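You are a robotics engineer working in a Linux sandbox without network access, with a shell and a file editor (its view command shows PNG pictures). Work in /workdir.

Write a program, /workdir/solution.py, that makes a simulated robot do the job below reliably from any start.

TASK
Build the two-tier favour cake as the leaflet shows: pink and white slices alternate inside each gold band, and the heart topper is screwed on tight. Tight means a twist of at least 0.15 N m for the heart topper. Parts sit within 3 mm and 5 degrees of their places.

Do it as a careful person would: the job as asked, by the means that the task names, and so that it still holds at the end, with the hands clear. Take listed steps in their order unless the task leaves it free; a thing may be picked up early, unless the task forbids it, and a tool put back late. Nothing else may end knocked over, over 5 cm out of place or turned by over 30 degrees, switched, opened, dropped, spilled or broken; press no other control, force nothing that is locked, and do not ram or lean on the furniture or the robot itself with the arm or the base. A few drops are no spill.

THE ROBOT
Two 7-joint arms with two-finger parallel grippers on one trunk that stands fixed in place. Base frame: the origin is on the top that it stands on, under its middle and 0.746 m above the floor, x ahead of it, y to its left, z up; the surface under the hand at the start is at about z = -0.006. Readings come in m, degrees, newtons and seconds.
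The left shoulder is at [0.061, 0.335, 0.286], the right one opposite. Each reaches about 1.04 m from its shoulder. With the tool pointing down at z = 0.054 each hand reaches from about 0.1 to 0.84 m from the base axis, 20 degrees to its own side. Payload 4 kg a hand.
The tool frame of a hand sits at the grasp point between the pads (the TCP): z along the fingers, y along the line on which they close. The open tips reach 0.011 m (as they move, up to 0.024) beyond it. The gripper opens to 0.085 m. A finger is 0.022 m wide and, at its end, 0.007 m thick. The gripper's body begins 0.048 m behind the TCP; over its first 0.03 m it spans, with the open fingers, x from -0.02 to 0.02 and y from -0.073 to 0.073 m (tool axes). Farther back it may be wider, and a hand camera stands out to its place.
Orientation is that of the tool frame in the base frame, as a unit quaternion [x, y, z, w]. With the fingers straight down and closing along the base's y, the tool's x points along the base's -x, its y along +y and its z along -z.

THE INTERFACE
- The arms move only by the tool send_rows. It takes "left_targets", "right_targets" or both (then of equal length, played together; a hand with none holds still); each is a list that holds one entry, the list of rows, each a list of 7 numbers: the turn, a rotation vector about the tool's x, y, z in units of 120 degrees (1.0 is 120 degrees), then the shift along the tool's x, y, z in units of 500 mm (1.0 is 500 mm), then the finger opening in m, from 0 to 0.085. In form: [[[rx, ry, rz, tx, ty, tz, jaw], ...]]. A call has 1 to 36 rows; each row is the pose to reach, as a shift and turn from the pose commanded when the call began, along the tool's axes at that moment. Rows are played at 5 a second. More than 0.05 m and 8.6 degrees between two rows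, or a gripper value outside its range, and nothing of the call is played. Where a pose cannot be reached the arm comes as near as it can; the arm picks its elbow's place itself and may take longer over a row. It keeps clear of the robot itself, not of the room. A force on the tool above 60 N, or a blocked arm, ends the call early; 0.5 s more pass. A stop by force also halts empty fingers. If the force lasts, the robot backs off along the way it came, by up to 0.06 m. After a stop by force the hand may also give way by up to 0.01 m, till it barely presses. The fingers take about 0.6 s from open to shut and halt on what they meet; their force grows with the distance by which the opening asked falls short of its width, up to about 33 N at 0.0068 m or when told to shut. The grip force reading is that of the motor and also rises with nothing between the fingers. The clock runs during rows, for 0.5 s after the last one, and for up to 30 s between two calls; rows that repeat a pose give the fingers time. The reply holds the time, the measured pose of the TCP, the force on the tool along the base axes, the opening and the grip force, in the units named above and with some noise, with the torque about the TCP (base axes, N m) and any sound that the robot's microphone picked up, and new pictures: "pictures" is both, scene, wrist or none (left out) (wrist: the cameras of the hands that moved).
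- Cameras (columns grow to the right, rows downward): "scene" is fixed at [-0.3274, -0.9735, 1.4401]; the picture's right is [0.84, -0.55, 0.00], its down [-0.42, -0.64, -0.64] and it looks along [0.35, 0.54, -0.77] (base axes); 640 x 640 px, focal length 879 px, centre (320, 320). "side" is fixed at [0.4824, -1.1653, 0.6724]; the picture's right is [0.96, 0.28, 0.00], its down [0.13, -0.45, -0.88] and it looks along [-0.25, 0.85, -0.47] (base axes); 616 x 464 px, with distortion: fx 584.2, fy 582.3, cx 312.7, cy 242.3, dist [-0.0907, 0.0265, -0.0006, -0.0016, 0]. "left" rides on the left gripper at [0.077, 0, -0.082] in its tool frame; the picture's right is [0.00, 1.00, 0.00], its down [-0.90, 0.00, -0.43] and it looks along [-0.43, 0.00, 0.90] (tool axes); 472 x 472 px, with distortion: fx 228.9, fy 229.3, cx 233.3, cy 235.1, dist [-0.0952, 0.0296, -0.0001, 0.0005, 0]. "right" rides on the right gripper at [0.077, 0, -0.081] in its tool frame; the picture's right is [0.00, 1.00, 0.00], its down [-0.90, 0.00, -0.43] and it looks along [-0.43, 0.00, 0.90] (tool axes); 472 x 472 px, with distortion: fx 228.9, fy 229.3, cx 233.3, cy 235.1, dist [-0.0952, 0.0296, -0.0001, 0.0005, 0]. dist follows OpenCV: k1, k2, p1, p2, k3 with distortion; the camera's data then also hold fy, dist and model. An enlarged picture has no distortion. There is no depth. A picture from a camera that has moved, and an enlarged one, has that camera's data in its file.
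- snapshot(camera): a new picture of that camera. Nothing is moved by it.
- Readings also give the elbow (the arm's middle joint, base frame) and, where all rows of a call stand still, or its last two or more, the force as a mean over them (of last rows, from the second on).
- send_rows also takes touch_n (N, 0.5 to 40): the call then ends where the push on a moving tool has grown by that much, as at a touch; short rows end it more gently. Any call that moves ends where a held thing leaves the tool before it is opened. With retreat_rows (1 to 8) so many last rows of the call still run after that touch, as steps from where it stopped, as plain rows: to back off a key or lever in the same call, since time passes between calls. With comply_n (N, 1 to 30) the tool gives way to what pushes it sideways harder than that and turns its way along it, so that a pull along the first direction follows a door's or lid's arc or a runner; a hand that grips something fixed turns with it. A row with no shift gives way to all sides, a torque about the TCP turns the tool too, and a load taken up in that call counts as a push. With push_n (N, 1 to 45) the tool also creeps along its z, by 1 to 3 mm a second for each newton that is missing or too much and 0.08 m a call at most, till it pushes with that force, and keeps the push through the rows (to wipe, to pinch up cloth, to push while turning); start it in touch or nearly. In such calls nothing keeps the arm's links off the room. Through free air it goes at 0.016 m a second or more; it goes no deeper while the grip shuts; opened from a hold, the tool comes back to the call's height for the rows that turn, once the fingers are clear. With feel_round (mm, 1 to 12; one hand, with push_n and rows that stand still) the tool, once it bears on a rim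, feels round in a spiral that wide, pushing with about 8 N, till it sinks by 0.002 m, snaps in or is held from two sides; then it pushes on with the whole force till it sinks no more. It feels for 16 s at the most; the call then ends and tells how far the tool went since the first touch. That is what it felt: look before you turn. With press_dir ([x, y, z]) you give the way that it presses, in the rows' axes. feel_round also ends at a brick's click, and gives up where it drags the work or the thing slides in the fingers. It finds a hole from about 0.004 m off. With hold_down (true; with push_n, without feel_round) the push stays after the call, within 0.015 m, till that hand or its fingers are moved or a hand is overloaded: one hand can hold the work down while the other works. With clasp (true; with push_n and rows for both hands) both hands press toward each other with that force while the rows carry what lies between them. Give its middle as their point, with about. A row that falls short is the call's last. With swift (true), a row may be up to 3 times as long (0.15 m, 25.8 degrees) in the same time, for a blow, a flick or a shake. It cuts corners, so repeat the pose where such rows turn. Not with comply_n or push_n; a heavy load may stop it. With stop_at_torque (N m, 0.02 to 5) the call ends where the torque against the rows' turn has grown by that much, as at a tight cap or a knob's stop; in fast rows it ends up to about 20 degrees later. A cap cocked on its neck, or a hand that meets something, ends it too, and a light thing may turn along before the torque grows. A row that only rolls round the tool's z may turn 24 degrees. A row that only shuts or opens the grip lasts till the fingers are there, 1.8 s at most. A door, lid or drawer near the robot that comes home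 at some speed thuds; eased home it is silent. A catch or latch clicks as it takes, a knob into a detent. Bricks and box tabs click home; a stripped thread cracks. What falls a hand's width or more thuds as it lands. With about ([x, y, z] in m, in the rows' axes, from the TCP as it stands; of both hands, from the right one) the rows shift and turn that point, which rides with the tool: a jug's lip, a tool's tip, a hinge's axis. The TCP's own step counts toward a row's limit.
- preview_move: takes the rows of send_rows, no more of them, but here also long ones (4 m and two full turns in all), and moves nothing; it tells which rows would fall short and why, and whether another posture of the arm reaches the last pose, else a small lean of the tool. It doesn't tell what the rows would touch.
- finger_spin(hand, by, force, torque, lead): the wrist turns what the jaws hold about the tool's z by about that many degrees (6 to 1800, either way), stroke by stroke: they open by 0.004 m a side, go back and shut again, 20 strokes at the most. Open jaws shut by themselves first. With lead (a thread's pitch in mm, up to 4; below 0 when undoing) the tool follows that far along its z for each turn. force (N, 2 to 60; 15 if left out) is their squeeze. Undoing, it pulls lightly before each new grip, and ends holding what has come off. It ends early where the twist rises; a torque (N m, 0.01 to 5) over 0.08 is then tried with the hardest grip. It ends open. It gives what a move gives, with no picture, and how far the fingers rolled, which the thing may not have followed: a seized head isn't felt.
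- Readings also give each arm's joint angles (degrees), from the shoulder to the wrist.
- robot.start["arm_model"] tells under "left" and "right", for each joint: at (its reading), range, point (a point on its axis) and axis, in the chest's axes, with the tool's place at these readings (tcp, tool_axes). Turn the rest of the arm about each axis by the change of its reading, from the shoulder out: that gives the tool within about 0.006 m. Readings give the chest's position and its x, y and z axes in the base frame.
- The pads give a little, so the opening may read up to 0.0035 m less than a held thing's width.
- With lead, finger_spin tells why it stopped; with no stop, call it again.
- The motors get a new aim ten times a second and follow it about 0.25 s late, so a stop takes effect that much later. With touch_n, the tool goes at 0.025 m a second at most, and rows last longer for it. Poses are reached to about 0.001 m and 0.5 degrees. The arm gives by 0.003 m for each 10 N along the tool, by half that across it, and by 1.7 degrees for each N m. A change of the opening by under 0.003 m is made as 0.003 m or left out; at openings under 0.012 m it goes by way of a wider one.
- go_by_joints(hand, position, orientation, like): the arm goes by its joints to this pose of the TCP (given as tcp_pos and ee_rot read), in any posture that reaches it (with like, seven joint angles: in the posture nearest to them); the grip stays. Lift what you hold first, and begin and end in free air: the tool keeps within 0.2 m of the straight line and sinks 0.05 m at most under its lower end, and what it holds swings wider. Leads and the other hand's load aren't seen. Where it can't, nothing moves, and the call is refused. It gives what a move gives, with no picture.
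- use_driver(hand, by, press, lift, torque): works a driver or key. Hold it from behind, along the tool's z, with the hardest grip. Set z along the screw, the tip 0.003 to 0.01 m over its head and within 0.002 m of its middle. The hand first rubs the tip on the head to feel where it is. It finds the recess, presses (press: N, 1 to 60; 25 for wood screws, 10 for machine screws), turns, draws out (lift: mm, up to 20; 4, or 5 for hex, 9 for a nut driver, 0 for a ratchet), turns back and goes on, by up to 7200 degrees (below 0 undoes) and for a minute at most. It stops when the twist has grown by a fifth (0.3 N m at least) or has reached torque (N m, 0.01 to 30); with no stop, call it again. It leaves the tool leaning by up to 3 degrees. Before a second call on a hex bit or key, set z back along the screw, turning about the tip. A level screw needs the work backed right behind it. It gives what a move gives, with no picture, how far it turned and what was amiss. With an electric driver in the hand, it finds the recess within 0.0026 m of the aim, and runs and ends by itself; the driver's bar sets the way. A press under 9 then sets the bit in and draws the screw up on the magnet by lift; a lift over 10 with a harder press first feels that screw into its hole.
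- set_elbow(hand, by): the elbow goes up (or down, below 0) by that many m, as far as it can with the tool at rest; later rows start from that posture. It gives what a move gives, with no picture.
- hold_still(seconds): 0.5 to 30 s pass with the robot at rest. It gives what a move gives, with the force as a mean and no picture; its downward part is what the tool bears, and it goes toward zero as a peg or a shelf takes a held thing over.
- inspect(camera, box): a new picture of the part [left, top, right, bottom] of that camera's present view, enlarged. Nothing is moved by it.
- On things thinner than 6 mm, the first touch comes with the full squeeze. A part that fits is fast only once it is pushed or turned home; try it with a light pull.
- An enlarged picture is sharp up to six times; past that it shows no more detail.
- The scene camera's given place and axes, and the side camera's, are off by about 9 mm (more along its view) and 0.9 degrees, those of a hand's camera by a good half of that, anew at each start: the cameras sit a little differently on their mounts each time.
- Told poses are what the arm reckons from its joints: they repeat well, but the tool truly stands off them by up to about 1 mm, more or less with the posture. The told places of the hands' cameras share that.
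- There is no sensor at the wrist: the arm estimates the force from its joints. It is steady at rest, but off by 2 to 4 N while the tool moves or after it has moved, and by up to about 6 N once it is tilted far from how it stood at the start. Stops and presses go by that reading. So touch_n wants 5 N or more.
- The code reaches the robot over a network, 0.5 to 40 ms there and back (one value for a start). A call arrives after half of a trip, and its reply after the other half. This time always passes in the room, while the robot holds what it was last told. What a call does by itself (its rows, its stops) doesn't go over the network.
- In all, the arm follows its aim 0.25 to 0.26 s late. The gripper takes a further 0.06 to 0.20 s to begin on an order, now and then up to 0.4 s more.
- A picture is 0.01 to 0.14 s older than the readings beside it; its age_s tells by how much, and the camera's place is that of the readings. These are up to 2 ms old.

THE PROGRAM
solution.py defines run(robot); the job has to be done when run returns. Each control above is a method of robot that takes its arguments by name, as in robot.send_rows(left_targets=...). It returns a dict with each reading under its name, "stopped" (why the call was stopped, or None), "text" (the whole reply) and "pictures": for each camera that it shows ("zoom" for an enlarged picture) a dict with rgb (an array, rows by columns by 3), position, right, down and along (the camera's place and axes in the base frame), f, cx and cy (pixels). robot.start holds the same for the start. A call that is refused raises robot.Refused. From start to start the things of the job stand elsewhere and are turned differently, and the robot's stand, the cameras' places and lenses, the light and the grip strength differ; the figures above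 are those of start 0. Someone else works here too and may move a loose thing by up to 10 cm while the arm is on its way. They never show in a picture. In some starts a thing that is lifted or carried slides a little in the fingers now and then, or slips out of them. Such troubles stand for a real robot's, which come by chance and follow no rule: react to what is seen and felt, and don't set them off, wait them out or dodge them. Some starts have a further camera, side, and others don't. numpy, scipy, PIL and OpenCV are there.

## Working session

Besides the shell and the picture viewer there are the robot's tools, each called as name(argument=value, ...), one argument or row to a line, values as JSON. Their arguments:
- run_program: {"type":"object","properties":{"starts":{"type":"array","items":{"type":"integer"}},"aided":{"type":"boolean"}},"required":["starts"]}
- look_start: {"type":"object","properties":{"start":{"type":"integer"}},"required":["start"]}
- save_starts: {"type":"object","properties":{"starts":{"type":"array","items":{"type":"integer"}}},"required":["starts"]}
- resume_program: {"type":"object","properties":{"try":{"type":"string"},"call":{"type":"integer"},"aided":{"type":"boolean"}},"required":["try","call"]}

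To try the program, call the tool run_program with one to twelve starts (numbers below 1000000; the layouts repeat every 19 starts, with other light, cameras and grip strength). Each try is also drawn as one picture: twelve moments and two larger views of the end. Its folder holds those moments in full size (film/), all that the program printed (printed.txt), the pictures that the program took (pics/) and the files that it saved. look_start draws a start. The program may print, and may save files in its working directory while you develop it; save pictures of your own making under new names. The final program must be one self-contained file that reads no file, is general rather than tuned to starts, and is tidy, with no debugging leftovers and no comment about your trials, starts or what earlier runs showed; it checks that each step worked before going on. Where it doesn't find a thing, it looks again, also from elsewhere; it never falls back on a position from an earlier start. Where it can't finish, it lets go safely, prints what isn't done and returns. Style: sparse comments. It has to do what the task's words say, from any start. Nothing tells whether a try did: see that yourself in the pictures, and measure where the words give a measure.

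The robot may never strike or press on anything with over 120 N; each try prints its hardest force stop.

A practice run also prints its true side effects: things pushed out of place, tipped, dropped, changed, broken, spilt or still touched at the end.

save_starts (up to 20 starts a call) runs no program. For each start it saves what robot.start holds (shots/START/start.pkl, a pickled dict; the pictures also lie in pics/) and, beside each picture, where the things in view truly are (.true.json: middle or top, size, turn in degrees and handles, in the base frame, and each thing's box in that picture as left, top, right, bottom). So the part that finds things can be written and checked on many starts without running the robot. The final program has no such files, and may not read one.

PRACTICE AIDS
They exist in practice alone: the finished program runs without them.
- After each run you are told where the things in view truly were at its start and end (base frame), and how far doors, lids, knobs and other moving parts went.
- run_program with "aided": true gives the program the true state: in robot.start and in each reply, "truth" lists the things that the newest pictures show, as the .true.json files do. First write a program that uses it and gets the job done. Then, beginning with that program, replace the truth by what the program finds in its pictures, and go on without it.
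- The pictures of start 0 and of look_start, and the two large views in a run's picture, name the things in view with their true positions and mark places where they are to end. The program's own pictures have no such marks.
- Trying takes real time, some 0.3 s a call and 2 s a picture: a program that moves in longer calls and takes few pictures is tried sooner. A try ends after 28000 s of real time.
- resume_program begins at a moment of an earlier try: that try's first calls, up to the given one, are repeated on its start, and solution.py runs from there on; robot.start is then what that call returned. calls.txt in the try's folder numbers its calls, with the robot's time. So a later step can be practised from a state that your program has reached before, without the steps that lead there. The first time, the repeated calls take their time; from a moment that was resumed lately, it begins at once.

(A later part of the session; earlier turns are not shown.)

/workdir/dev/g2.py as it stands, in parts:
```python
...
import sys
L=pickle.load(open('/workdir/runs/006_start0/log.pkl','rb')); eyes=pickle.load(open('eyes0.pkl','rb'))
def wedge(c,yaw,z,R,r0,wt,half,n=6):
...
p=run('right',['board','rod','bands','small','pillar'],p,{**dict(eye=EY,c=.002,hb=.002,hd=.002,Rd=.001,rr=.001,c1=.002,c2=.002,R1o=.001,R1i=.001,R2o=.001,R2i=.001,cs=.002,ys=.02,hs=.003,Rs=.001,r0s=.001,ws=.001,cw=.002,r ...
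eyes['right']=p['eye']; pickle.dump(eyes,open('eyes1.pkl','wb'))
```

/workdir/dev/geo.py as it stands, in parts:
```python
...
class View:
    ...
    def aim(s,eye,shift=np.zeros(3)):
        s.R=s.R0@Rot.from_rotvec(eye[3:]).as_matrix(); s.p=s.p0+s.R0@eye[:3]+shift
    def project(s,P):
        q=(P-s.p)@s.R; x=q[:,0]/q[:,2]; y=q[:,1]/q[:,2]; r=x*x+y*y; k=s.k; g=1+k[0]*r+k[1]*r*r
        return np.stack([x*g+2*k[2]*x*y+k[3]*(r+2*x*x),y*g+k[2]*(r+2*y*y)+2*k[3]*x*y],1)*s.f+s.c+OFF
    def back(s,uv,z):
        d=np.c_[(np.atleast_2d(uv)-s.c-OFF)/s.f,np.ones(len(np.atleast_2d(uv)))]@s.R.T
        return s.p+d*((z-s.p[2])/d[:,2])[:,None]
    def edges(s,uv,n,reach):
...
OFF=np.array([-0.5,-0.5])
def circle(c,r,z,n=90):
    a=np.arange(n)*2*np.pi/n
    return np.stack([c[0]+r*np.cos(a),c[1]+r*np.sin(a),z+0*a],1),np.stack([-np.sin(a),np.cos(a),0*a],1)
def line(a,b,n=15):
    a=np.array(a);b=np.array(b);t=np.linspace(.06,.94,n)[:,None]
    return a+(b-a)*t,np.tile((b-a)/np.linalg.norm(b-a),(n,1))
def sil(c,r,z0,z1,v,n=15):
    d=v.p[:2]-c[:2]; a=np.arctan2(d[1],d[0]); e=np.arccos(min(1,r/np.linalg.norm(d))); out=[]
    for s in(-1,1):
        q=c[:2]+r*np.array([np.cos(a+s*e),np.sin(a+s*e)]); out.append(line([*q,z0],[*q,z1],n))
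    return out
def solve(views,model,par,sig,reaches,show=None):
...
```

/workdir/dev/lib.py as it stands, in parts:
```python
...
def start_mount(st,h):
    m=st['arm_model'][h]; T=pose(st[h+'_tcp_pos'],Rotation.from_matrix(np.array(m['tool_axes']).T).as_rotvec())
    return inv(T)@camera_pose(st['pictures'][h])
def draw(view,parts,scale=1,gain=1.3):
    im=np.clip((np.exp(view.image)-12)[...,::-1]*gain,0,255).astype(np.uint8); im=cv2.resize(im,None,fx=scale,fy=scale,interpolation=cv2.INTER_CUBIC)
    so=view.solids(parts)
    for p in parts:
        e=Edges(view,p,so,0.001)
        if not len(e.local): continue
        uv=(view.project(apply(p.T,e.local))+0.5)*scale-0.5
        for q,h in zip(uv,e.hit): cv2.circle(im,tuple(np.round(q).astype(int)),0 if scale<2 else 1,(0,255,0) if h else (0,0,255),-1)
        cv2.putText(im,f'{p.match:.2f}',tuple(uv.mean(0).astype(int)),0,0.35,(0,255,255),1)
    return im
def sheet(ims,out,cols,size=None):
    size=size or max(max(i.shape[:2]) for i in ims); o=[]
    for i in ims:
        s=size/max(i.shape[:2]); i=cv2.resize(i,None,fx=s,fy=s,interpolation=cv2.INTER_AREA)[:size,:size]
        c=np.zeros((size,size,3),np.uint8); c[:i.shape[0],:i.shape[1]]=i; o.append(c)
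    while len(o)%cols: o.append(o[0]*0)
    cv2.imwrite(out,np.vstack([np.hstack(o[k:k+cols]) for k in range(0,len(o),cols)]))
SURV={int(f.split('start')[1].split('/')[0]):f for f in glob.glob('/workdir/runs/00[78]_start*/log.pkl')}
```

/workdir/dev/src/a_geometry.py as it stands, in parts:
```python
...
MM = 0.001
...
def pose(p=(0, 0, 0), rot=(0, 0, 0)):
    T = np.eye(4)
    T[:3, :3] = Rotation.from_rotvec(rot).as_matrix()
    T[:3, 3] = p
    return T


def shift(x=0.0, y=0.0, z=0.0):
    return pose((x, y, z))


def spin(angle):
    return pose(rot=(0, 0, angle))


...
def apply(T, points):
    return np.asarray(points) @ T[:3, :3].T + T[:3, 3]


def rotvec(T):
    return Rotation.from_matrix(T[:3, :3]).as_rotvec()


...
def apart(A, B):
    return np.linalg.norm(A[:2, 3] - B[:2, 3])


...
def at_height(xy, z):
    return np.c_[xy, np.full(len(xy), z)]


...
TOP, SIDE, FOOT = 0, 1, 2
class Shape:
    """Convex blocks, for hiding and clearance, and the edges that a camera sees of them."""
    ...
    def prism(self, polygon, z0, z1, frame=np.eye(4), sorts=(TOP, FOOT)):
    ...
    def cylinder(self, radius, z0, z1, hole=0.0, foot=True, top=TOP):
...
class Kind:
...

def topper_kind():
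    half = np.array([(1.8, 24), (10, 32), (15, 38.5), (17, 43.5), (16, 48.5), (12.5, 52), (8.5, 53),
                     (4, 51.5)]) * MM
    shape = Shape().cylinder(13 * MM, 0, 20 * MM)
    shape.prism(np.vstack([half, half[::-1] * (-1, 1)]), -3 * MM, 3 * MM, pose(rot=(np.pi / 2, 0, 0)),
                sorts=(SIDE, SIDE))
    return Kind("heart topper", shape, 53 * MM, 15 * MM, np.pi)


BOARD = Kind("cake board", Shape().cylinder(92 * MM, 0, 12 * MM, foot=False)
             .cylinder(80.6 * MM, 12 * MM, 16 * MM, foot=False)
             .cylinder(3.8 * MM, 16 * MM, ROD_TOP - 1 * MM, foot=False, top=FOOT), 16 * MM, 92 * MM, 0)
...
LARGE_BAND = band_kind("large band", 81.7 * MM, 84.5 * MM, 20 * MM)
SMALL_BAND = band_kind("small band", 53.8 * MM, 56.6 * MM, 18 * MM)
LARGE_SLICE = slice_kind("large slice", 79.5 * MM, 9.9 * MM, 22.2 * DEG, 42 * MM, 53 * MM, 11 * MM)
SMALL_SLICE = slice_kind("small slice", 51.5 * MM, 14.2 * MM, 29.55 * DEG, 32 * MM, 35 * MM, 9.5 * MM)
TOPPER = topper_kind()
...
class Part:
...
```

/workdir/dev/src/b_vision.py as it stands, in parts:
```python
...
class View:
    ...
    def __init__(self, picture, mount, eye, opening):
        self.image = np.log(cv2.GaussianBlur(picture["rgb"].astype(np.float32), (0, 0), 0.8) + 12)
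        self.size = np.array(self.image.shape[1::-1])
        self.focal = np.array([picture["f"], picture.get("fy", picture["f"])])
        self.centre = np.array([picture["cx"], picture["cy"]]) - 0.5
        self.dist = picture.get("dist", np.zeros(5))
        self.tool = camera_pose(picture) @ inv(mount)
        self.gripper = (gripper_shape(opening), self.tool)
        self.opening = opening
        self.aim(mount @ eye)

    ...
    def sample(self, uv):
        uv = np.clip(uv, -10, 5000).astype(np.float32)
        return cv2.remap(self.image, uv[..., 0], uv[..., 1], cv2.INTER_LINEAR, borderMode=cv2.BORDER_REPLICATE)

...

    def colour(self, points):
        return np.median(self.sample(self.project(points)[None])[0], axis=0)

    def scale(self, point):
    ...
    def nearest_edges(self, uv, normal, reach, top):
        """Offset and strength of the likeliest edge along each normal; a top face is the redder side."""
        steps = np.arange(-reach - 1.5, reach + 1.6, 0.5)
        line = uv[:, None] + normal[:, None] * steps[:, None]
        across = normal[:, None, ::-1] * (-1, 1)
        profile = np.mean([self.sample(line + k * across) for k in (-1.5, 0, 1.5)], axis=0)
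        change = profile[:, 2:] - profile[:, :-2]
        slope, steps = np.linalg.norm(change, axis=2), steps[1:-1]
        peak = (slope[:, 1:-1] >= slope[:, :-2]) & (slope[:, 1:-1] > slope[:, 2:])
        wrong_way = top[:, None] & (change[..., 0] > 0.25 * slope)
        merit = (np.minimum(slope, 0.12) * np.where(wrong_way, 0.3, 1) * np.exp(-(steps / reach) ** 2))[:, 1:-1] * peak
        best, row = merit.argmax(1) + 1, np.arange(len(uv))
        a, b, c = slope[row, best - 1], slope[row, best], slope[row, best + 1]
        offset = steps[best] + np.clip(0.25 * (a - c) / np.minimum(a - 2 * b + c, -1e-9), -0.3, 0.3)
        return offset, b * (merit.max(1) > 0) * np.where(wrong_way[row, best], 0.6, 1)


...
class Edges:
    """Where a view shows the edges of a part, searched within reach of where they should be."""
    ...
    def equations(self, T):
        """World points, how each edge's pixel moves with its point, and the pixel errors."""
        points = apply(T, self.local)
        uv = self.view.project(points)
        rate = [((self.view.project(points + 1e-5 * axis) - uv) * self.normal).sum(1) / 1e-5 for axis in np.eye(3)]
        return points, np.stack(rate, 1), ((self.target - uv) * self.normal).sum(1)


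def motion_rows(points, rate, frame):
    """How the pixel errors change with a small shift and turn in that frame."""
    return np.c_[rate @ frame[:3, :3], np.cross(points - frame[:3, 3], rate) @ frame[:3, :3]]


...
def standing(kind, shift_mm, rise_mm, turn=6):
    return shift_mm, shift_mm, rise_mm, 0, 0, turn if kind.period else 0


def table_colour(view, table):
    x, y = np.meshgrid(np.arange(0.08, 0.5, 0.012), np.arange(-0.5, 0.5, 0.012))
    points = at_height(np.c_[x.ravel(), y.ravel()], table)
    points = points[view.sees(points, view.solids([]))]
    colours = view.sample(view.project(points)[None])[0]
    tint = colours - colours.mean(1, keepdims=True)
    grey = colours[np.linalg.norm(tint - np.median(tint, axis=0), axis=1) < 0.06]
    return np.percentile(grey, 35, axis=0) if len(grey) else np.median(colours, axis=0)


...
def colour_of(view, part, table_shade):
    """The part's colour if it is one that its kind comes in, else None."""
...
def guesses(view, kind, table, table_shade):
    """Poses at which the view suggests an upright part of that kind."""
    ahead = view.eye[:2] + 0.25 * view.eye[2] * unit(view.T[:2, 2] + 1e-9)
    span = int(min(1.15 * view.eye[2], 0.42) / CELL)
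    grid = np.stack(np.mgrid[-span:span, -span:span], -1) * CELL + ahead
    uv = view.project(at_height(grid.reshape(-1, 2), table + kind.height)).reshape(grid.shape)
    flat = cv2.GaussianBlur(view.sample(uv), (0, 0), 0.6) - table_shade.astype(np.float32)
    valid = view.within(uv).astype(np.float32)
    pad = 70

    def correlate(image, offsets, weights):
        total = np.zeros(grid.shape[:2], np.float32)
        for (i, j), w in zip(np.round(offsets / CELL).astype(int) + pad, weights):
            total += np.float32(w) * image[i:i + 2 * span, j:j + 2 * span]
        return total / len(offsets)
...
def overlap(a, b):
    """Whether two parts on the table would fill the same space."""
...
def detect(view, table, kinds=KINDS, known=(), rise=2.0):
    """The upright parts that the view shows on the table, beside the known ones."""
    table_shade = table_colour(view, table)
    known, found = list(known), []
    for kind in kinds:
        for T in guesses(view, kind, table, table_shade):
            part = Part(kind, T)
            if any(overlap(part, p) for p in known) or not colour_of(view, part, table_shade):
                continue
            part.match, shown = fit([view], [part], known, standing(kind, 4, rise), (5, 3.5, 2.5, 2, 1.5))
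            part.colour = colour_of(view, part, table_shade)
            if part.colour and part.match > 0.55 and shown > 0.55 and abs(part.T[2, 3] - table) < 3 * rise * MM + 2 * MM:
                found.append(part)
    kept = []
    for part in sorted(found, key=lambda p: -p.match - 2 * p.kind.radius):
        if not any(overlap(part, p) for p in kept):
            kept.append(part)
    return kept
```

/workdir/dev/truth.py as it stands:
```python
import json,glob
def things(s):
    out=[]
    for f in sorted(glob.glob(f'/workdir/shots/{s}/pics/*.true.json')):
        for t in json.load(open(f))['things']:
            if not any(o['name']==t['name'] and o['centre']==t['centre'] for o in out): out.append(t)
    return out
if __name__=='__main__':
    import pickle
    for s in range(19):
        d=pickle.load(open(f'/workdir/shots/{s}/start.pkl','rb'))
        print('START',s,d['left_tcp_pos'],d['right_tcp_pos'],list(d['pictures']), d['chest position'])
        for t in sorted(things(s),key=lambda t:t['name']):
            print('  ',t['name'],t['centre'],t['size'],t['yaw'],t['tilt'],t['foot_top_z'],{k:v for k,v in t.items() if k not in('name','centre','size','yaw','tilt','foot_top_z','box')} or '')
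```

View /workdir/dev/v.png

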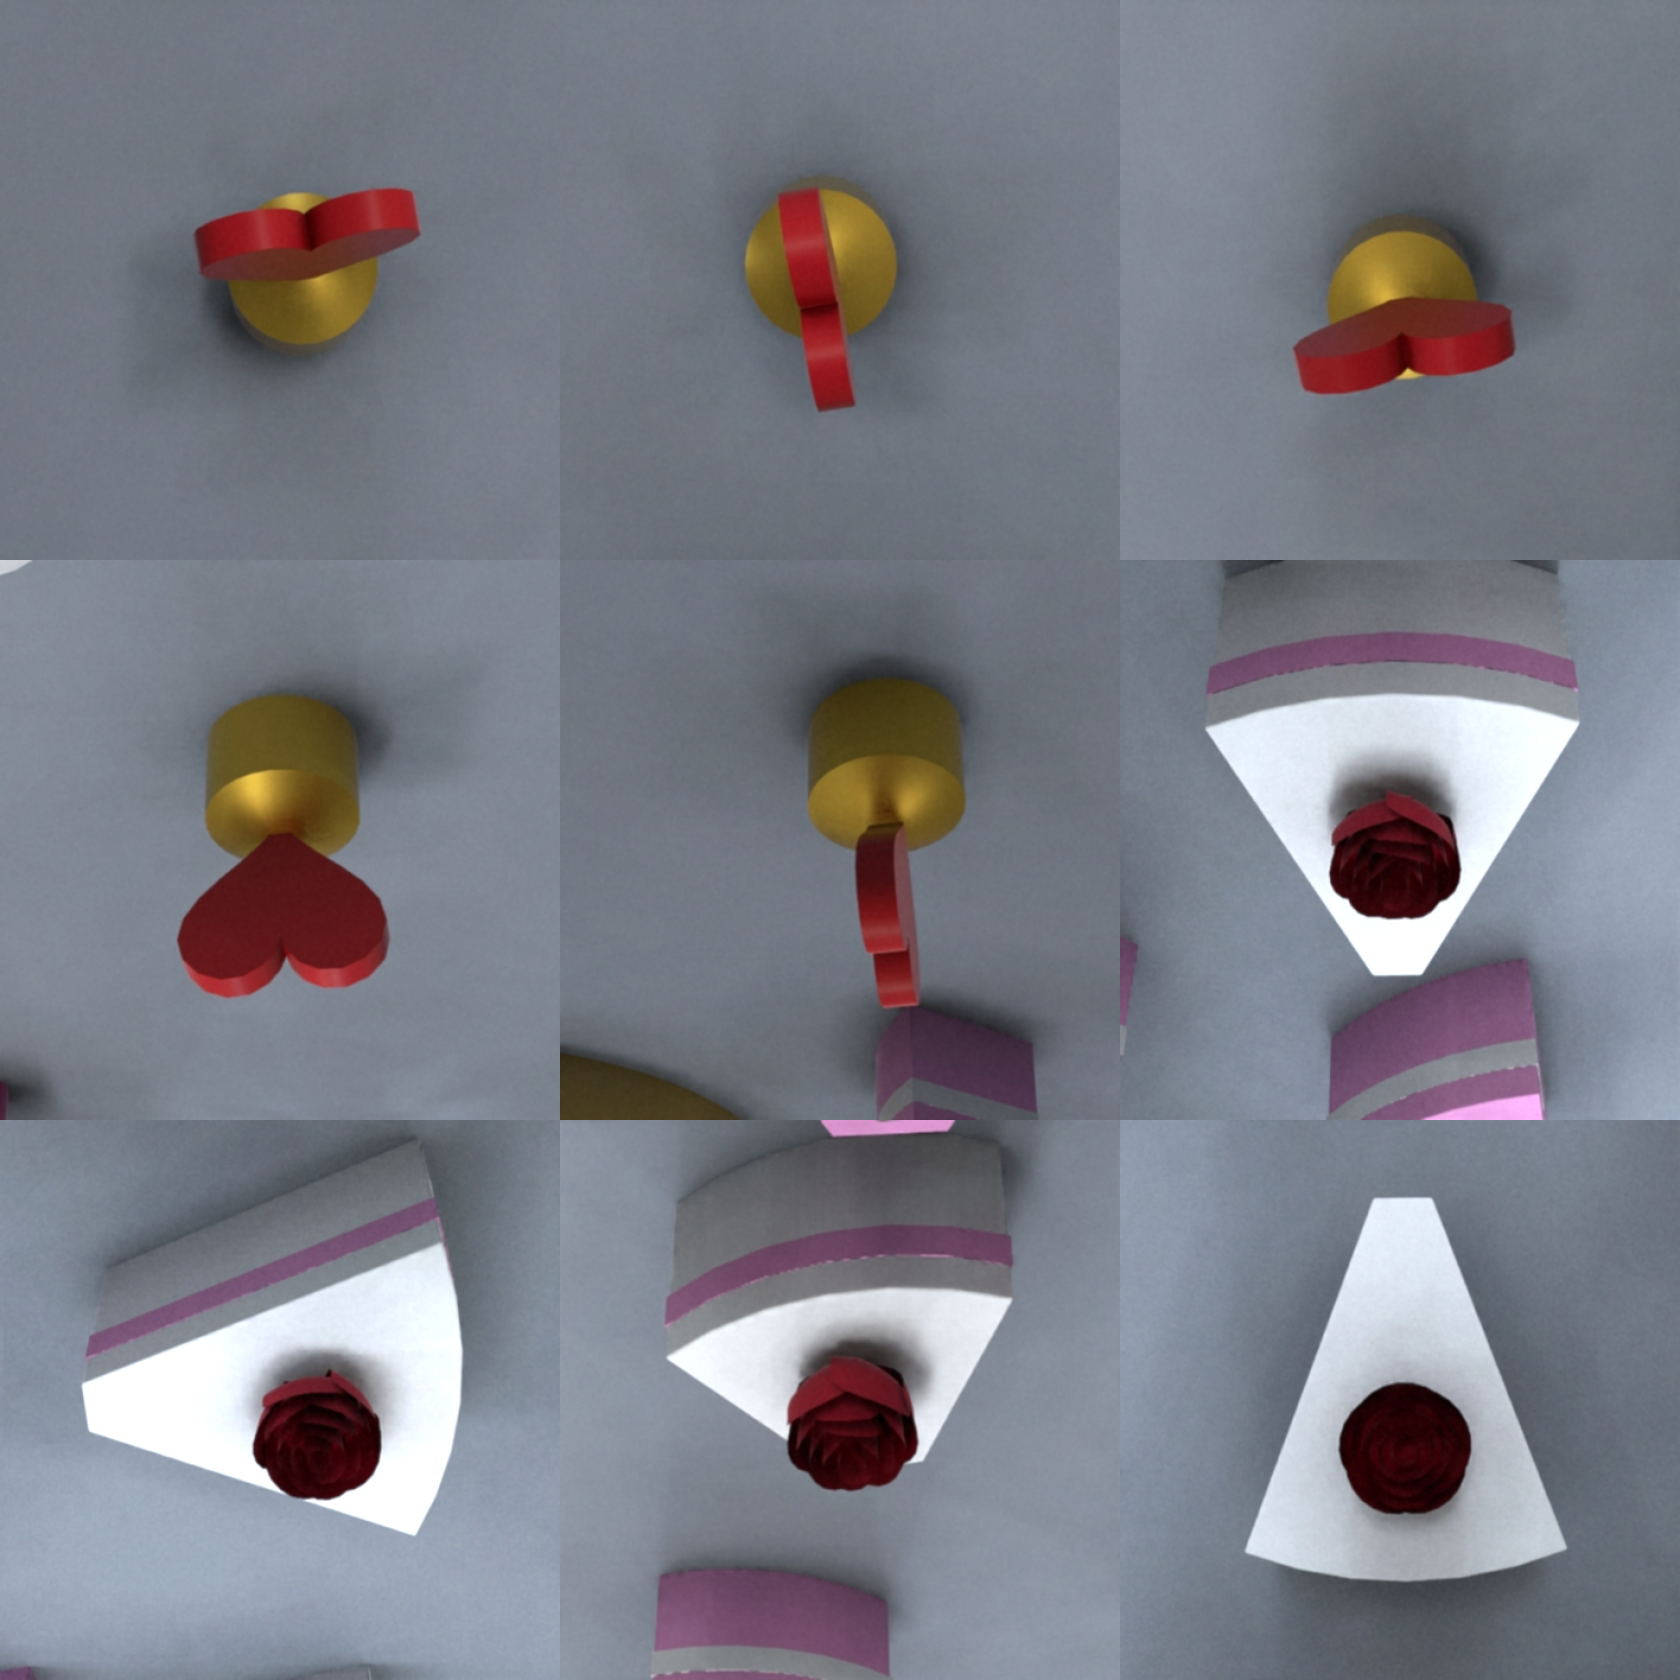

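```bash
cd /workdir/dev && cat > g3.py <<'E'
from geo import *
L=pickle.load(open('/workdir/runs/006_start0/log.pkl','rb')); ey=pickle.load(open('eyes1.pkl','rb'))
def VV(i):
    v=View(L[i]['pic']); v.aim(ey[L[i]['hand']]); return v
def ray(v,uv): 
    d=np.r_[(np.array(uv)-v.c-OFF)/v.f,1]@v.R.T; return d/np.linalg.norm(d)
def tri(obs):
    A=np.zeros((3,3));b=np.zeros(3)
    for i,uv in obs:
        v=VV(i); d=ray(v,np.array(uv)*472/560); P=np.eye(3)-np.outer(d,d); A+=P; b+=P@v.p
    return np.linalg.solve(A,b)
print('nut top centre',tri([(89,(282,815-560)),(91,(887-560,802-560)),(85,(821-560,264))]))
V=[VV(i) for i in(83,85,87,89,91)]
def m(p,i,v):
    v.aim(ey['right'],p['s'].reshape(-1,3)[i]); 
    out=[circle(p['c'],p['r'],p['zt'],60)]
    if i>2:
        out+=sil(p['c'],p['r'],-.006,p['zt'],v,8)
        P,T=circle(p['c'],p['r'],p['zb'],60); k=((P[:,:2]-p['c'])@(v.p[:2]-p['c']))>0.3*.012*.19; out.append((P[k],T[k]))
    return out
c=tri([(89,(282,815-560)),(91,(887-560,802-560)),(85,(821-560,264))])
p=solve(V,m,dict(c=c[:2],r=.013,zt=c[2],zb=-.006,s=np.zeros(15)),dict(c=.002,r=.001,zt=.002,zb=.002,s=.0003),[8,6,4,3,2,2],show='v2.png')
# heart
a=tri([(83,(197,233)),(87,(1516-1120,348))]);print(a)
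v=V[3]
for i in(0,2):
    print([np.round(V[i].back(np.array(q)*472/560,.043)[0],4) for q in ([(197,233),(412,191)] if i==0 else [(1295-1120,348),(1511-1120,308)])])
# rectify view 89 on the plane of the front face
for name,(i,j) in dict(a=(3,1),).items():
    e=V[1]; q=e.back(np.array([(780-560,195),(819-560,410),(818-560,189),(855-560,405)])*472/560,.042); print(q,np.linalg.norm(q[0]-q[2]),np.linalg.norm(q[0]-q[1]))
    u=q[1]-q[0]+q[3]-q[2]; u/=np.linalg.norm(u); n=np.cross([0,0,1],u); n*=np.sign(n@(v.p-np.r_[p['c'],0]))
    X,Z=np.meshgrid(np.arange(-25,25,.05),np.arange(62,12,-.05)); P=np.r_[p['c'],-.006]+n*.003+X.ravel()[:,None]*1e-3*u+Z.ravel()[:,None]*1e-3*np.array([0,0,1])
    uv=v.project(P).reshape(1000,1000,2).astype(np.float32); im=np.clip(cv2.remap(v.rgb,uv[...,0],uv[...,1],cv2.INTER_CUBIC)[...,::-1]*2.0,0,255).astype(np.uint8).copy()
    for k in range(0,1000,100): cv2.line(im,(k,0),(k,999),(0,255,0),1); cv2.putText(im,str(k//20-25),(k,12),0,.5,(0,255,255)); cv2.line(im,(0,k+40),(999,k+40),(0,255,0),1); cv2.putText(im,str(60-k//20),(0,k+40),0,.5,(0,255,255))
    cv2.imwrite('v.png',im)
# rose
print('large rose top',tri([(27,(1406-1120,1447-1120)),(35,(320,1452-1120)),(33,(1393-1120,880-560))]))
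v=VV(27); q=v.back(np.array([(1374-1120,1197-1120),(1432-1120,1198-1120),(1245-1120,1552-1120),(1566-1120,1548-1120)])*472/560,.036); print(q)
print(v.back(np.array([(1340-1120,1447-1120),(1470-1120,1447-1120),(1406-1120,1382-1120),(1406-1120,1513-1120)])*472/560,.048))
import itertools
for i in (65,67,69,73,29,31):
    v=VV(i); r=v.rgb.astype(float); mk=((r[...,1]<0.45*r[...,0])&(r[...,2]<0.55*r[...,0])|(r.max(2)<25)).astype(np.uint8); mk=cv2.morphologyEx(mk,cv2.MORPH_CLOSE,np.ones((5,5)))
    n,lab,stt,cen=cv2.connectedComponentsWithStats(mk); k=1+np.argmin(np.linalg.norm(cen[1:]-236,axis=1)+1e3*(stt[1:,4]<2000))
    h=.032 if i>60 else .042
    cc=max(cv2.findContours((lab==k).astype(np.uint8),0,1)[0],key=len)[:,0]; w=v.back(cc,-.006+h+.010)
    print(i,np.round((w.max(0)+w.min(0))/2*1e3,1),np.round((w.max(0)-w.min(0))*1e3,1),np.round(v.p*1e3))
E
python g3.py; python g2.py | grep -E "cl |yl |cs |ys |hl |hs "
```

```text
nut top centre [ 0.28425416 -0.42804358  0.00841386]
res [0.33, 0.17, 0.16, 0.16, 0.14]
   c [ 284.25 -428.17] +- [0.15 0.14]
   r [13.42] +- [0.02]
   zt [9.39] +- [0.26]
   zb [-6.51] +- [0.27]
   s [ 0.15 -0.07 -0.1  -0.15  0.01 -0.12 -0.03  0.09  0.14  0.06 -0.09  0.08
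 -0.04  0.07 -0.02] +- 
[ 0.2853554  -0.44510487  0.03976274]
[array([ 0.286 , -0.4446,  0.043 ]), array([ 0.28  , -0.4127,  0.043 ])]
[array([ 0.2869, -0.4116,  0.043 ]), array([ 0.2928, -0.444 ,  0.043 ])]
[[ 0.27900812 -0.4103958   0.042     ]
 [ 0.28416706 -0.44327489  0.042     ]
 [ 0.28448207 -0.4095999   0.042     ]
 [ 0.28981646 -0.44248428  0.042     ]] 0.0055315082669631825 0.033281361791646216
large rose top [0.33353636 0.26809354 0.05036504]
[[0.29277431 0.26306759 0.036     ]
 [0.29297314 0.27283751 0.036     ]
 [0.3536504  0.2382282  0.036     ]
 [0.35333616 0.29789686 0.036     ]]
[[0.33329885 0.25709532 0.048     ]
 [0.33344007 0.27883265 0.048     ]
 [0.32279665 0.26818199 0.048     ]
 [0.34451477 0.26806447 0.048     ]]
65 [ 191.7 -155.5   36. ] [18.9 18.6  0. ] [ 209. -159.  213.]
67 [ 191.8 -155.7   36. ] [18.7 19.8  0. ] [ 186. -111.  209.]
69 [ 191.3 -155.5   36. ] [19.2 18.7  0. ] [ 233. -153.  210.]
73 [ 191.6 -155.1   36. ] [18.7 18.7  0. ] [ 192. -201.  209.]
29 [333.7 268.1  46. ] [21.8 22.2  0. ] [327. 230. 196.]
31 [333.5 267.8  46. ] [22.2 22.1  0. ] [364. 267. 195.]
   cl [280.07 267.6 ] +- [0.01 0.03]
   yl [5.72] +- [0.62]
   hl [41.99] +- [0.03]
   cl [279.94 267.62] +- [0.42 0.1 ]
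   yl [3.83] +- [0.82]
   hl [41.96] +- [0.25]
   cs [ 157.82 -163.09] +- [0.02 0.05]
   ys [224.85] +- [1.26]
   hs [31.9] +- [0.05]
   cs [ 157.69 -163.4 ] +- [0.25 0.11]
   ys [230.53] +- [0.79]
   hs [31.4] +- [0.27]
```

View /workdir/dev/v.png

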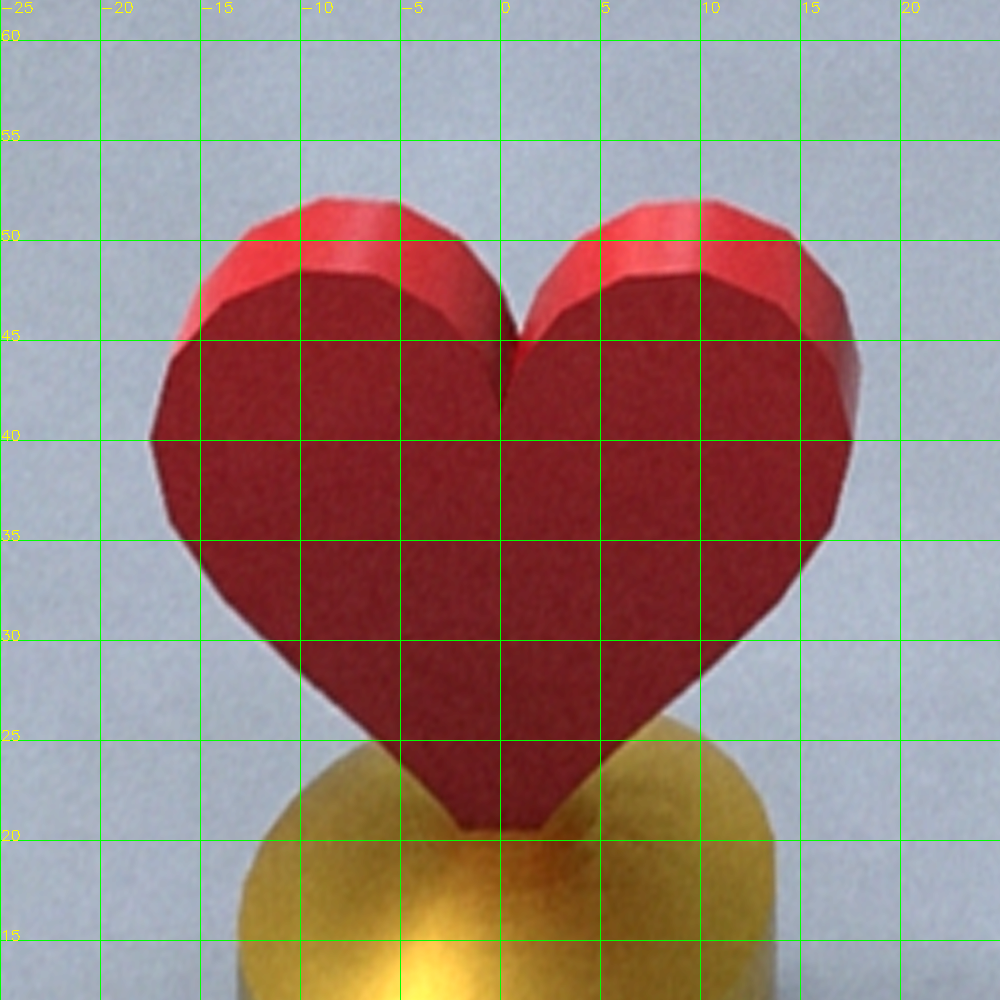

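```bash
cd /workdir/dev && python - <<'E'
s=open('src/a_geometry.py').read()
a=s.index('def topper_kind'); b=s.index('BOARD = Kind')
s=s[:a]+'''def topper_kind():
    half = np.array([(2, 21), (14, 32.5), (16.6, 36.3), (17.5, 40.5), (16.5, 44.5), (13.9, 47.4), (10.1, 48.9),
                     (6.2, 48.7)]) * MM
    shape = Shape().cylinder(13.45 * MM, 0, 16 * MM)
    shape.prism(np.vstack([half, half[::-1] * (-1, 1)]), -2.9 * MM, 2.9 * MM, pose(rot=(np.pi / 2, 0, 0)),
                sorts=(SIDE, SIDE))
    shape.edges = shape.edges[(abs(shape.edges[:, 0]) > 6 * MM) | (shape.edges[:, 2] < 45 * MM)]
    return Kind("heart topper", shape, 48.5 * MM, 15 * MM, np.pi)


'''+s[b:]
s=s.replace('42 * MM, 53 * MM, 11 * MM','42 * MM, 53.5 * MM, 11 * MM').replace('32 * MM, 35 * MM, 9.5 * MM','32 * MM, 34.8 * MM, 9.4 * MM')
open('src/a_geometry.py','w').write(s)
E
cat > t3.py <<'E'
from lib import *
s=0; L=[e for e in pickle.load(open(SURV[s],'rb')) if e['tag']=='wide']; st=pickle.load(open(f'/workdir/shots/{s}/start.pkl','rb'))
for i in (7,8,10):
    e=L[i];h=e['hand']; v=View(e['pic'],start_mount(st,h),np.eye(4),0.085); ts=table_colour(v,-.006)
    for T in guesses(v,LARGE_BAND,-.006,ts):
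        p=Part(LARGE_BAND,T); c=colour_of(v,p,ts); t0=T[:3,3].copy(); m=fit([v],[p],[],standing(LARGE_BAND,4,6),(5,3.5,2.5,2,1.5)); print(i,t0.round(3),c,np.round(m,2),p.T[:3,3].round(3),colour_of(v,p,ts), v.colour(apply(p.T,at_height(circle(p.kind.radius, 40), p.kind.height)))-ts)
E
python t3.py
```

```text
7 [ 0.394 -0.23  -0.006] None [0.79 1.  ] [ 0.395 -0.231 -0.009] gold [ 0.27804565  0.13865614 -0.21283722]
8 [ 0.395 -0.23  -0.006] None [0.46 1.  ] [ 0.396 -0.23  -0.007] gold [ 0.16949558  0.02815437 -0.31387806]
10 [ 0.39  -0.234 -0.006] None [0.87 1.  ] [ 0.391 -0.233 -0.008] gold [ 0.3450942   0.20928478 -0.15050554]
```

```bash
cd /workdir/dev && python - <<'E'
s=open('src/b_vision.py').read()
s=s.replace('''np.log(cv2.GaussianBlur(picture["rgb"].astype(np.float32), (0, 0), 0.8) + 12)''','''cv2.GaussianBlur(picture["rgb"].astype(np.float32), (0, 0), 0.8) + 12''')
s=s.replace('''        return np.median(self.sample(self.project(points)[None])[0], axis=0)
''','''        return np.median(self.colours(points), axis=0)
''').replace('''    def colour(self, points):''','''    def colours(self, points):
        return np.log(self.sample(self.project(points)[None])[0])

    def colour(self, points):''')
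s=s.replace('''        wrong_way = top[:, None] & (change[..., 0] > 0.25 * slope)
        merit = (np.minimum(slope, 0.12) * np.where(wrong_way, 0.3, 1) * np.exp(-(steps / reach) ** 2))[:, 1:-1] * peak
''','''        wrong_way = top[:, None] & (change[..., 0] > 0.25 * slope)
        strength = slope / profile[:, 1:-1].mean(2)
        merit = (np.minimum(strength, 0.12) * np.where(wrong_way, 0.3, 1) * np.exp(-(steps / reach) ** 2))[:, 1:-1] * peak
''').replace("return offset, b * (merit","return offset, strength[row, best] * (merit")
s=s.replace("colours = view.sample(view.project(points)[None])[0]","colours = view.colours(points)")
s=s.replace("cv2.GaussianBlur(view.sample(uv), (0, 0), 0.6)","cv2.GaussianBlur(np.log(view.sample(uv)), (0, 0), 0.6)")
s=s.replace("or not colour_of(view, part, table_shade):","or not (kind in BANDS or colour_of(view, part, table_shade)):")
s+='''

def calibrate(views, parts, mount, table):
    """The camera's true seat on its hand, and the table's height, from many views of standing parts."""
    first_part, first_view = 7, 7 + 3 * len(parts)
    spread = np.r_[[5 * MM] * 3, [0.6 * DEG] * 3, 10 * MM, np.tile([20 * MM, 20 * MM, 20 * DEG], len(parts)),
                   np.tile([0.35 * MM] * 3 + [0.05 * DEG] * 3, len(views))]
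    before, tools, x = [p.T for p in parts], [v.tool for v in views], np.zeros(len(spread))
    for p in parts:
        p.T[2, 3] = table
    for reach in (12, 10, 8, 6, 5, 4, 3, 2.5, 2, 2, 1.5, 1.5):
        H, g = np.diag(spread ** -2.0), -x / spread ** 2
        for i, view in enumerate(views):
            solids = view.solids(parts)
            for j, part in enumerate(parts):
                edges = Edges(view, part, solids, reach * MM)
                points, rate, error = edges.equations(part.T)
                J = np.zeros((len(points), len(x)))
                J[:, :6] = -motion_rows(points, rate, view.T)
                J[:, [first_part + 3 * j, first_part + 3 * j + 1, 6, first_part + 3 * j + 2]] = \\
                    motion_rows(points, rate, shift(*part.T[:3, 3]))[:, [0, 1, 2, 5]]
                J[:, first_view + 6 * i:first_view + 6 * i + 6] = -motion_rows(points, rate, tools[i])
                H += J.T @ (J * edges.weight[:, None])
                g += J.T @ (edges.weight * error)
        x += np.linalg.solve(H, g)
        for part, T, (dx, dy, turn) in zip(parts, before, x[first_part:first_view].reshape(-1, 3)):
            part.T = shift(dx, dy, x[6]) @ T @ spin(turn)
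        for view, tool, slack in zip(views, tools, x[first_view:].reshape(-1, 6)):
            view.tool = tool @ pose(slack[:3], slack[3:])
            view.aim(mount @ pose(x[:3], x[3:6]))
    return pose(x[:3], x[3:6]), table + x[6]
'''
open('src/b_vision.py','w').write(s)
s=open('lib.py').read()
s=s.replace("(np.exp(view.image)-12)","(view.image-12)")
open('lib.py','w').write(s)
E
cat > t4.py <<'E'
from lib import *
np.set_printoptions(precision=2,suppress=True,linewidth=200)
import os
for s in map(int,sys.argv[1:]):
    L=[e for e in pickle.load(open(SURV[s],'rb')) if e['tag']=='wide']; st=pickle.load(open(f'/workdir/shots/{s}/start.pkl','rb')); TT=things(s)
    tz=np.mean([t['centre'][2]-t['size'][2]/2 for t in TT]); ims=[]
    for h in('left','right'):
        m=start_mount(st,h); V=[View(e['pic'],m,np.eye(4),0.085) for e in L if e['hand']==h]; t0=time.time()
        P=[]
        D=[p for v in V for p in detect(v,-0.006,rise=6)]
        for p in sorted(D,key=lambda p:-p.match):
            same=[q for q in D if q.kind is p.kind and apart(q.T,p.T)<.02]
            if len(same)>1 and not any(overlap(p,q) for q in P):
                p.T[:2,3]=np.mean([q.T[:2,3] for q in same],0); P.append(p)
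        t1=time.time(); eye,tab=calibrate(V,P,m,-.006); t2=time.time()
        err=[]
        for p in P:
            c=apply(p.T,[(-7.25*MM if p.kind is LARGE_SLICE else -2.55*MM if p.kind is SMALL_SLICE else 0),0,0])
            d=min([c[:2]-t['centre'][:2] for t in TT],key=np.linalg.norm)
            if np.linalg.norm(d)<.01: err.append(d*1e3)
        print(s,h,len(P),'eye',eye[:3,3]*1e3,rotvec(eye)*1e3,'table',round(tab*1e3,2),round(tz*1e3,2),'err',np.mean(err,0),np.std(err,0),len(err),'t',round(t1-t0),round(t2-t1))
        ims+=[draw(v,P) for v in V]
    sheet(ims,'v.png',4)
E
python t4.py 1 0; python -c "
import pickle;m=pickle.load(open('/workdir/shots/0/start.pkl','rb'))['arm_model']['left'];print(m)"
```

```text
1 left 10 eye [ 1.96  2.7  -0.81] [ 8.09 -1.36  1.23] table -4.84 -5.94 err [-0.72 -0.21] [0.18 0.31] 10 t 6 1
1 right 14 eye [1.8  5.63 1.16] [-2.22 -5.1   3.24] table -6.53 -5.94 err [-0.57  0.81] [0.26 0.46] 9 t 5 2
0 left 10 eye [-0.27  1.13  4.93] [ 7.11  0.92 11.  ] table -6.16 -6.06 err [-0.54  1.  ] [0.29 0.37] 10 t 5 1
0 right 14 eye [-2.54 -0.2  -4.54] [-0.78  1.16  7.31] table -6.87 -6.06 err [0.11 0.41] [0.4  0.57] 9 t 6 2
{'at': [12.47, 35.71, -27.27, 69.55, 15.96, 78.41, 141.47], 'range': [[-175.0, 175.0], [-126.0, 126.0], [-175.0, 175.0], [2.0, 145.0], [-175.0, 175.0], [-117.0, 117.0], [-175.0, 175.0]], 'point': [[0.06, 0.33, -0.1283], [0.0612, 0.3352, 0.0], [0.1824, 0.315, 0.1709], [0.2988, 0.2834, 0.3434], [0.4551, 0.1514, 0.3029], [0.5362, 0.0868, 0.2814], [0.5361, 0.087, 0.114]], 'axis': [[0.0, 0.0, -1.0], [0.2159, 0.9764, 0.0], [0.57, -0.126, 0.812], [0.5552, 0.7876, -0.2675], [0.7667, -0.6092, -0.2024], [0.6224, 0.7827, 0.0018], [0.0, 0.0023, -1.0]], 'slides': [False, False, False, False, False, False, False], 'tcp': [0.5361, 0.0873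, -0.0281], 'tool_axes': [[-1.0, -0.0008, 0.0], [-0.0008, 1.0, 0.0023], [0.0, 0.0023, -1.0]]}
```

View /workdir/dev/v.png

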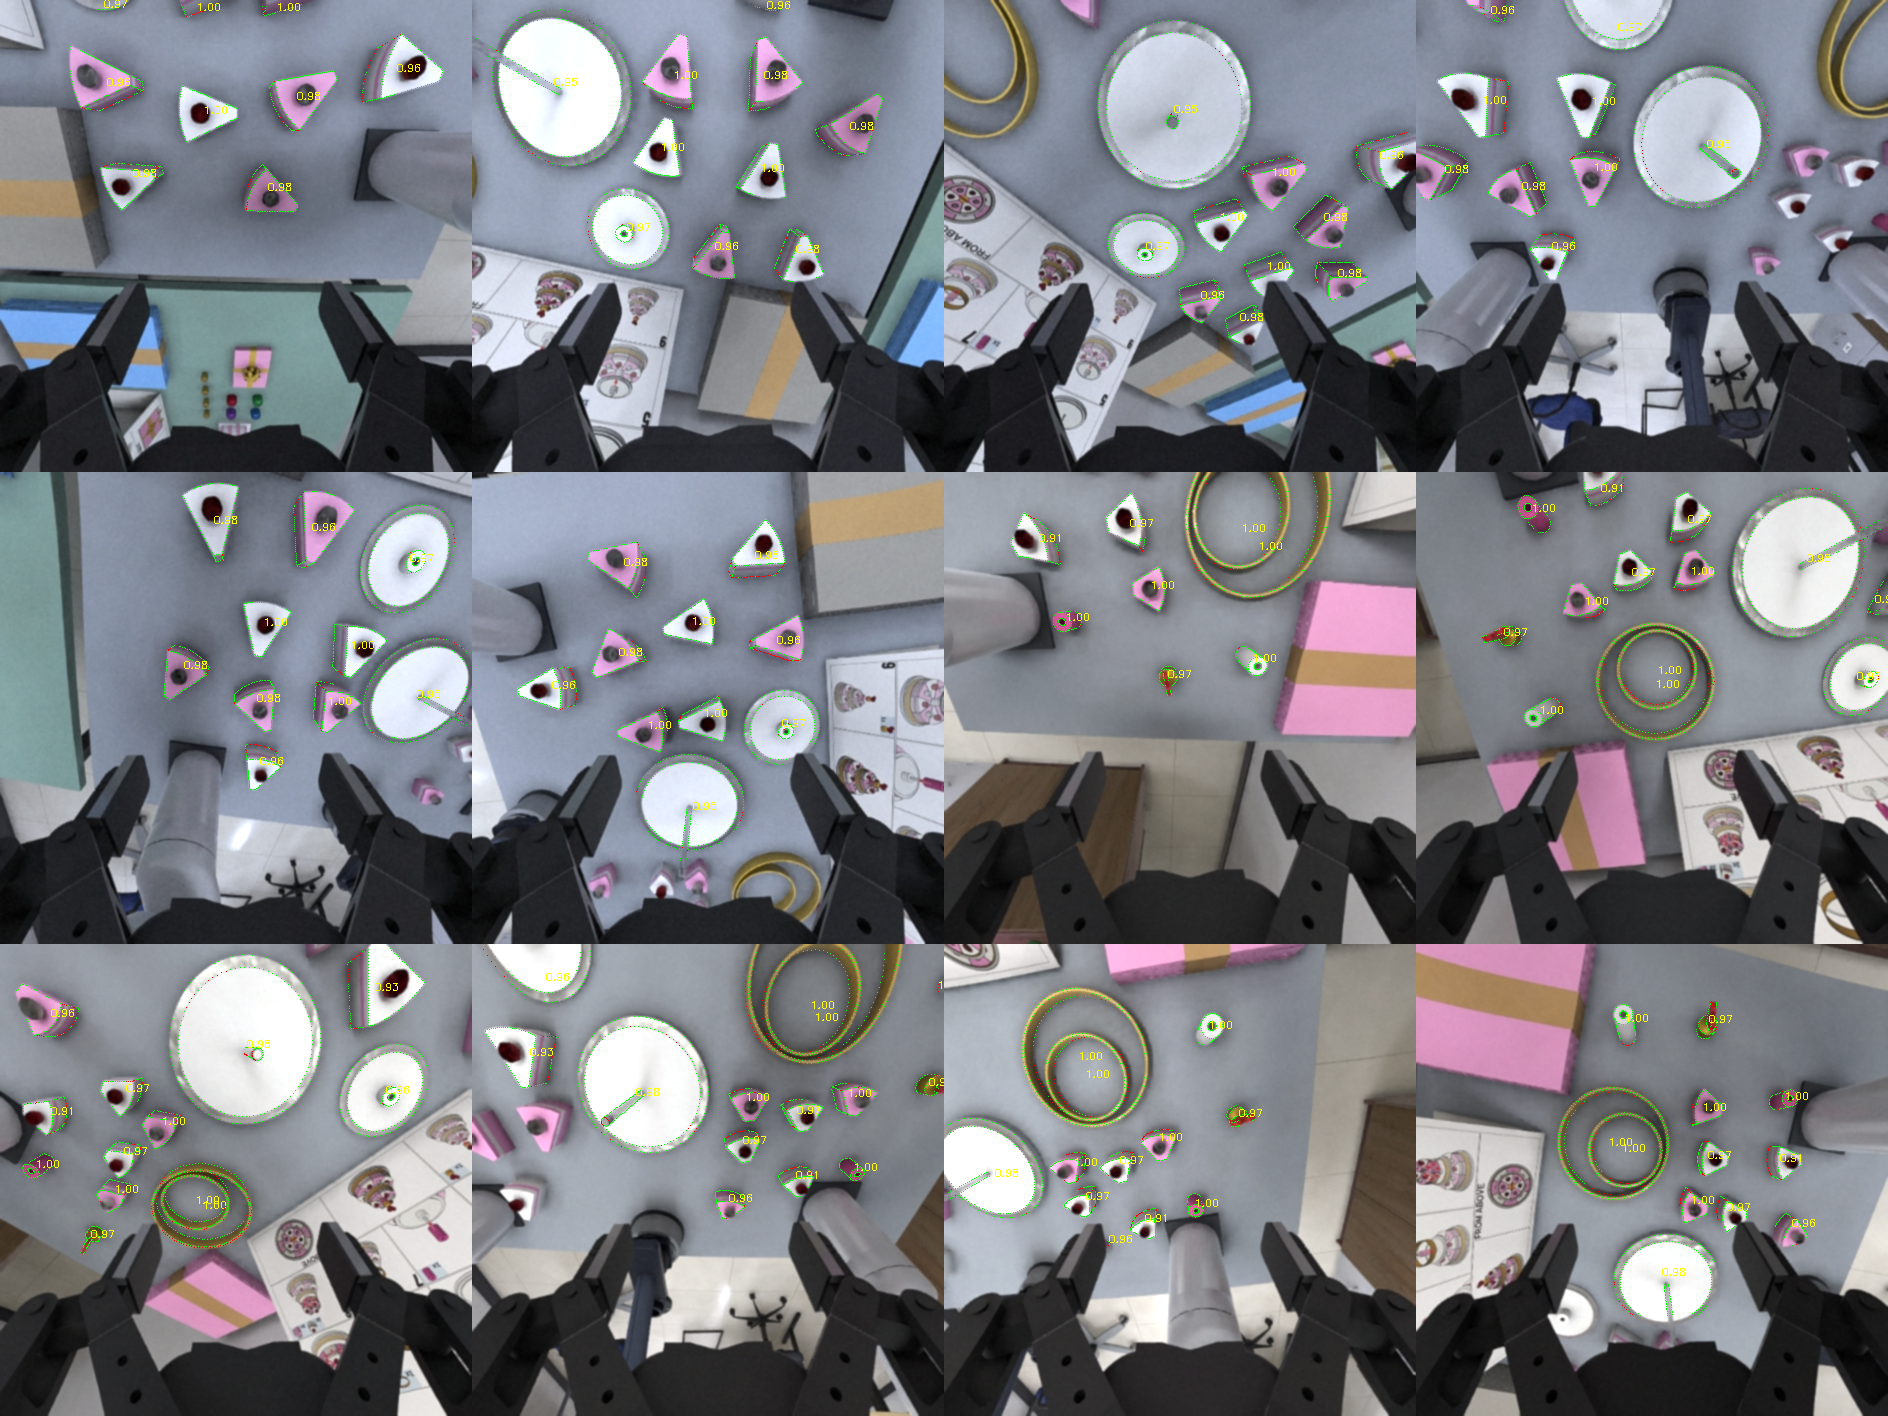

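```bash
cd /workdir/dev && (python t4.py 2 3 4 5 6 > a.txt & python t4.py 7 9 12 13 17 > b.txt; wait; cat a.txt b.txt)
```

```text
2 left 11 eye [-1.25 -1.53  2.38] [-0.52 -8.46 -1.82] table -2.37 -2.94 err [-0.52  0.27] [0.38 0.35] 11 t 9 3
2 right 12 eye [-4.3   2.8  -3.06] [ 3.62 -5.92 -9.32] table -1.95 -2.94 err [0.07 0.81] [0.89 0.78] 6 t 11 6
3 left 13 eye [ 2.4  2.  -3.2] [-1.01  3.39  4.96] table -9.75 -9.0 err [ 0.58 -0.06] [0.56 0.54] 11 t 9 3
3 right 14 eye [ 0.28 -0.86  6.27] [-1.56 -4.52  1.65] table -7.84 -9.0 err [ 3.3  -1.58] [4.65 5.46] 4 t 9 3
4 left 9 eye [-8.7  -0.43 -7.57] [-6.58  4.22  2.76] table -6.73 -6.0 err [ 0.96 -0.05] [0.33 0.16] 9 t 10 1
4 right 16 eye [-2.17  2.35  1.24] [-0.33 -5.05 -0.05] table -5.98 -6.0 err [-0.04  0.59] [0.3 0.3] 11 t 9 9
5 left 10 eye [-1.06 -0.22  0.46] [-4.33  3.27 -0.32] table -6.9 -7.06 err [-0.35  0.51] [0.25 0.4 ] 10 t 11 2
5 right 14 eye [ 2.59  7.42 -6.16] [-1.7   1.17  5.14] table -3.68 -7.06 err [-0.35  0.74] [2.97 1.97] 9 t 10 3
6 left 11 eye [-0.1   0.11  7.94] [ 6.81  5.5  -2.25] table -2.96 -3.06 err [-0.06  0.26] [0.28 0.26] 10 t 10 2
6 right 9 eye [ 2.11  2.5  -6.45] [0.72 1.13 2.99] table -3.82 -3.06 err [0.3  0.76] [0.23 0.43] 5 t 11 2
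7 left 13 eye [-3.21 -0.55 -5.98] [ 7.84  7.67 -0.82] table -7.45 -6.94 err [-0.03 -0.72] [0.33 0.39] 12 t 9 3
7 right 11 eye [1.14 1.54 7.11] [ 1.92 -4.73 -2.56] table -5.18 -6.94 err [-0.21 -0.6 ] [0.5  0.33] 7 t 10 5
9 left 11 eye [-2.16  4.11 -0.8 ] [-0.54 -4.22 -5.78] table -3.52 -3.06 err [-0.22 -0.09] [0.43 0.49] 10 t 10 3
9 right 12 eye [-2.17  4.16  2.53] [ 3.3  -6.29 -3.36] table -2.88 -3.06 err [ 0.29 -0.32] [0.49 0.45] 8 t 9 4
12 left 8 eye [ -2.4    1.28 -13.74] [-12.02   9.27   4.88] table -9.74 -9.94 err [-0.48  0.28] [0.28 0.31] 8 t 8 1
12 right 15 eye [ 4.29  2.17 -0.56] [-8.75  0.47  9.66] table -10.68 -9.94 err [-0.56  0.19] [0.38 0.42] 10 t 12 10
13 left 11 eye [ 4.9   1.1  -3.57] [2.39 3.05 3.67] table -6.29 -6.94 err [-0.08  0.08] [0.21 0.22] 10 t 10 3
13 right 13 eye [-1.33  7.79  0.92] [7.47 3.04 1.92] table -6.38 -6.94 err [0.05 0.34] [0.24 0.41] 8 t 11 3
17 left 15 eye [-3.29 -3.35 -5.9 ] [-14.68   0.99  -4.89] table -1.27 -0.31 err [-0.32 -0.36] [0.43 0.47] 13 t 10 7
17 right 9 eye [10.34 -1.17  3.2 ] [  2.44 -14.94  -1.57] table -1.58 -0.31 err [0.04 0.96] [0.55 0.59] 5 t 7 1
```

```bash
cd /workdir/dev && python t4.py 3 && python -c "
import cv2;i=cv2.imread('v.png');cv2.imwrite('v.png',i[472:])"
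```

```text
3 left 13 eye [ 2.4  2.  -3.2] [-1.01  3.39  4.96] table -9.75 -9.0 err [ 0.58 -0.06] [0.56 0.54] 11 t 5 1
3 right 14 eye [ 0.28 -0.86  6.27] [-1.56 -4.52  1.65] table -7.84 -9.0 err [ 3.3  -1.58] [4.65 5.46] 4 t 5 1
```

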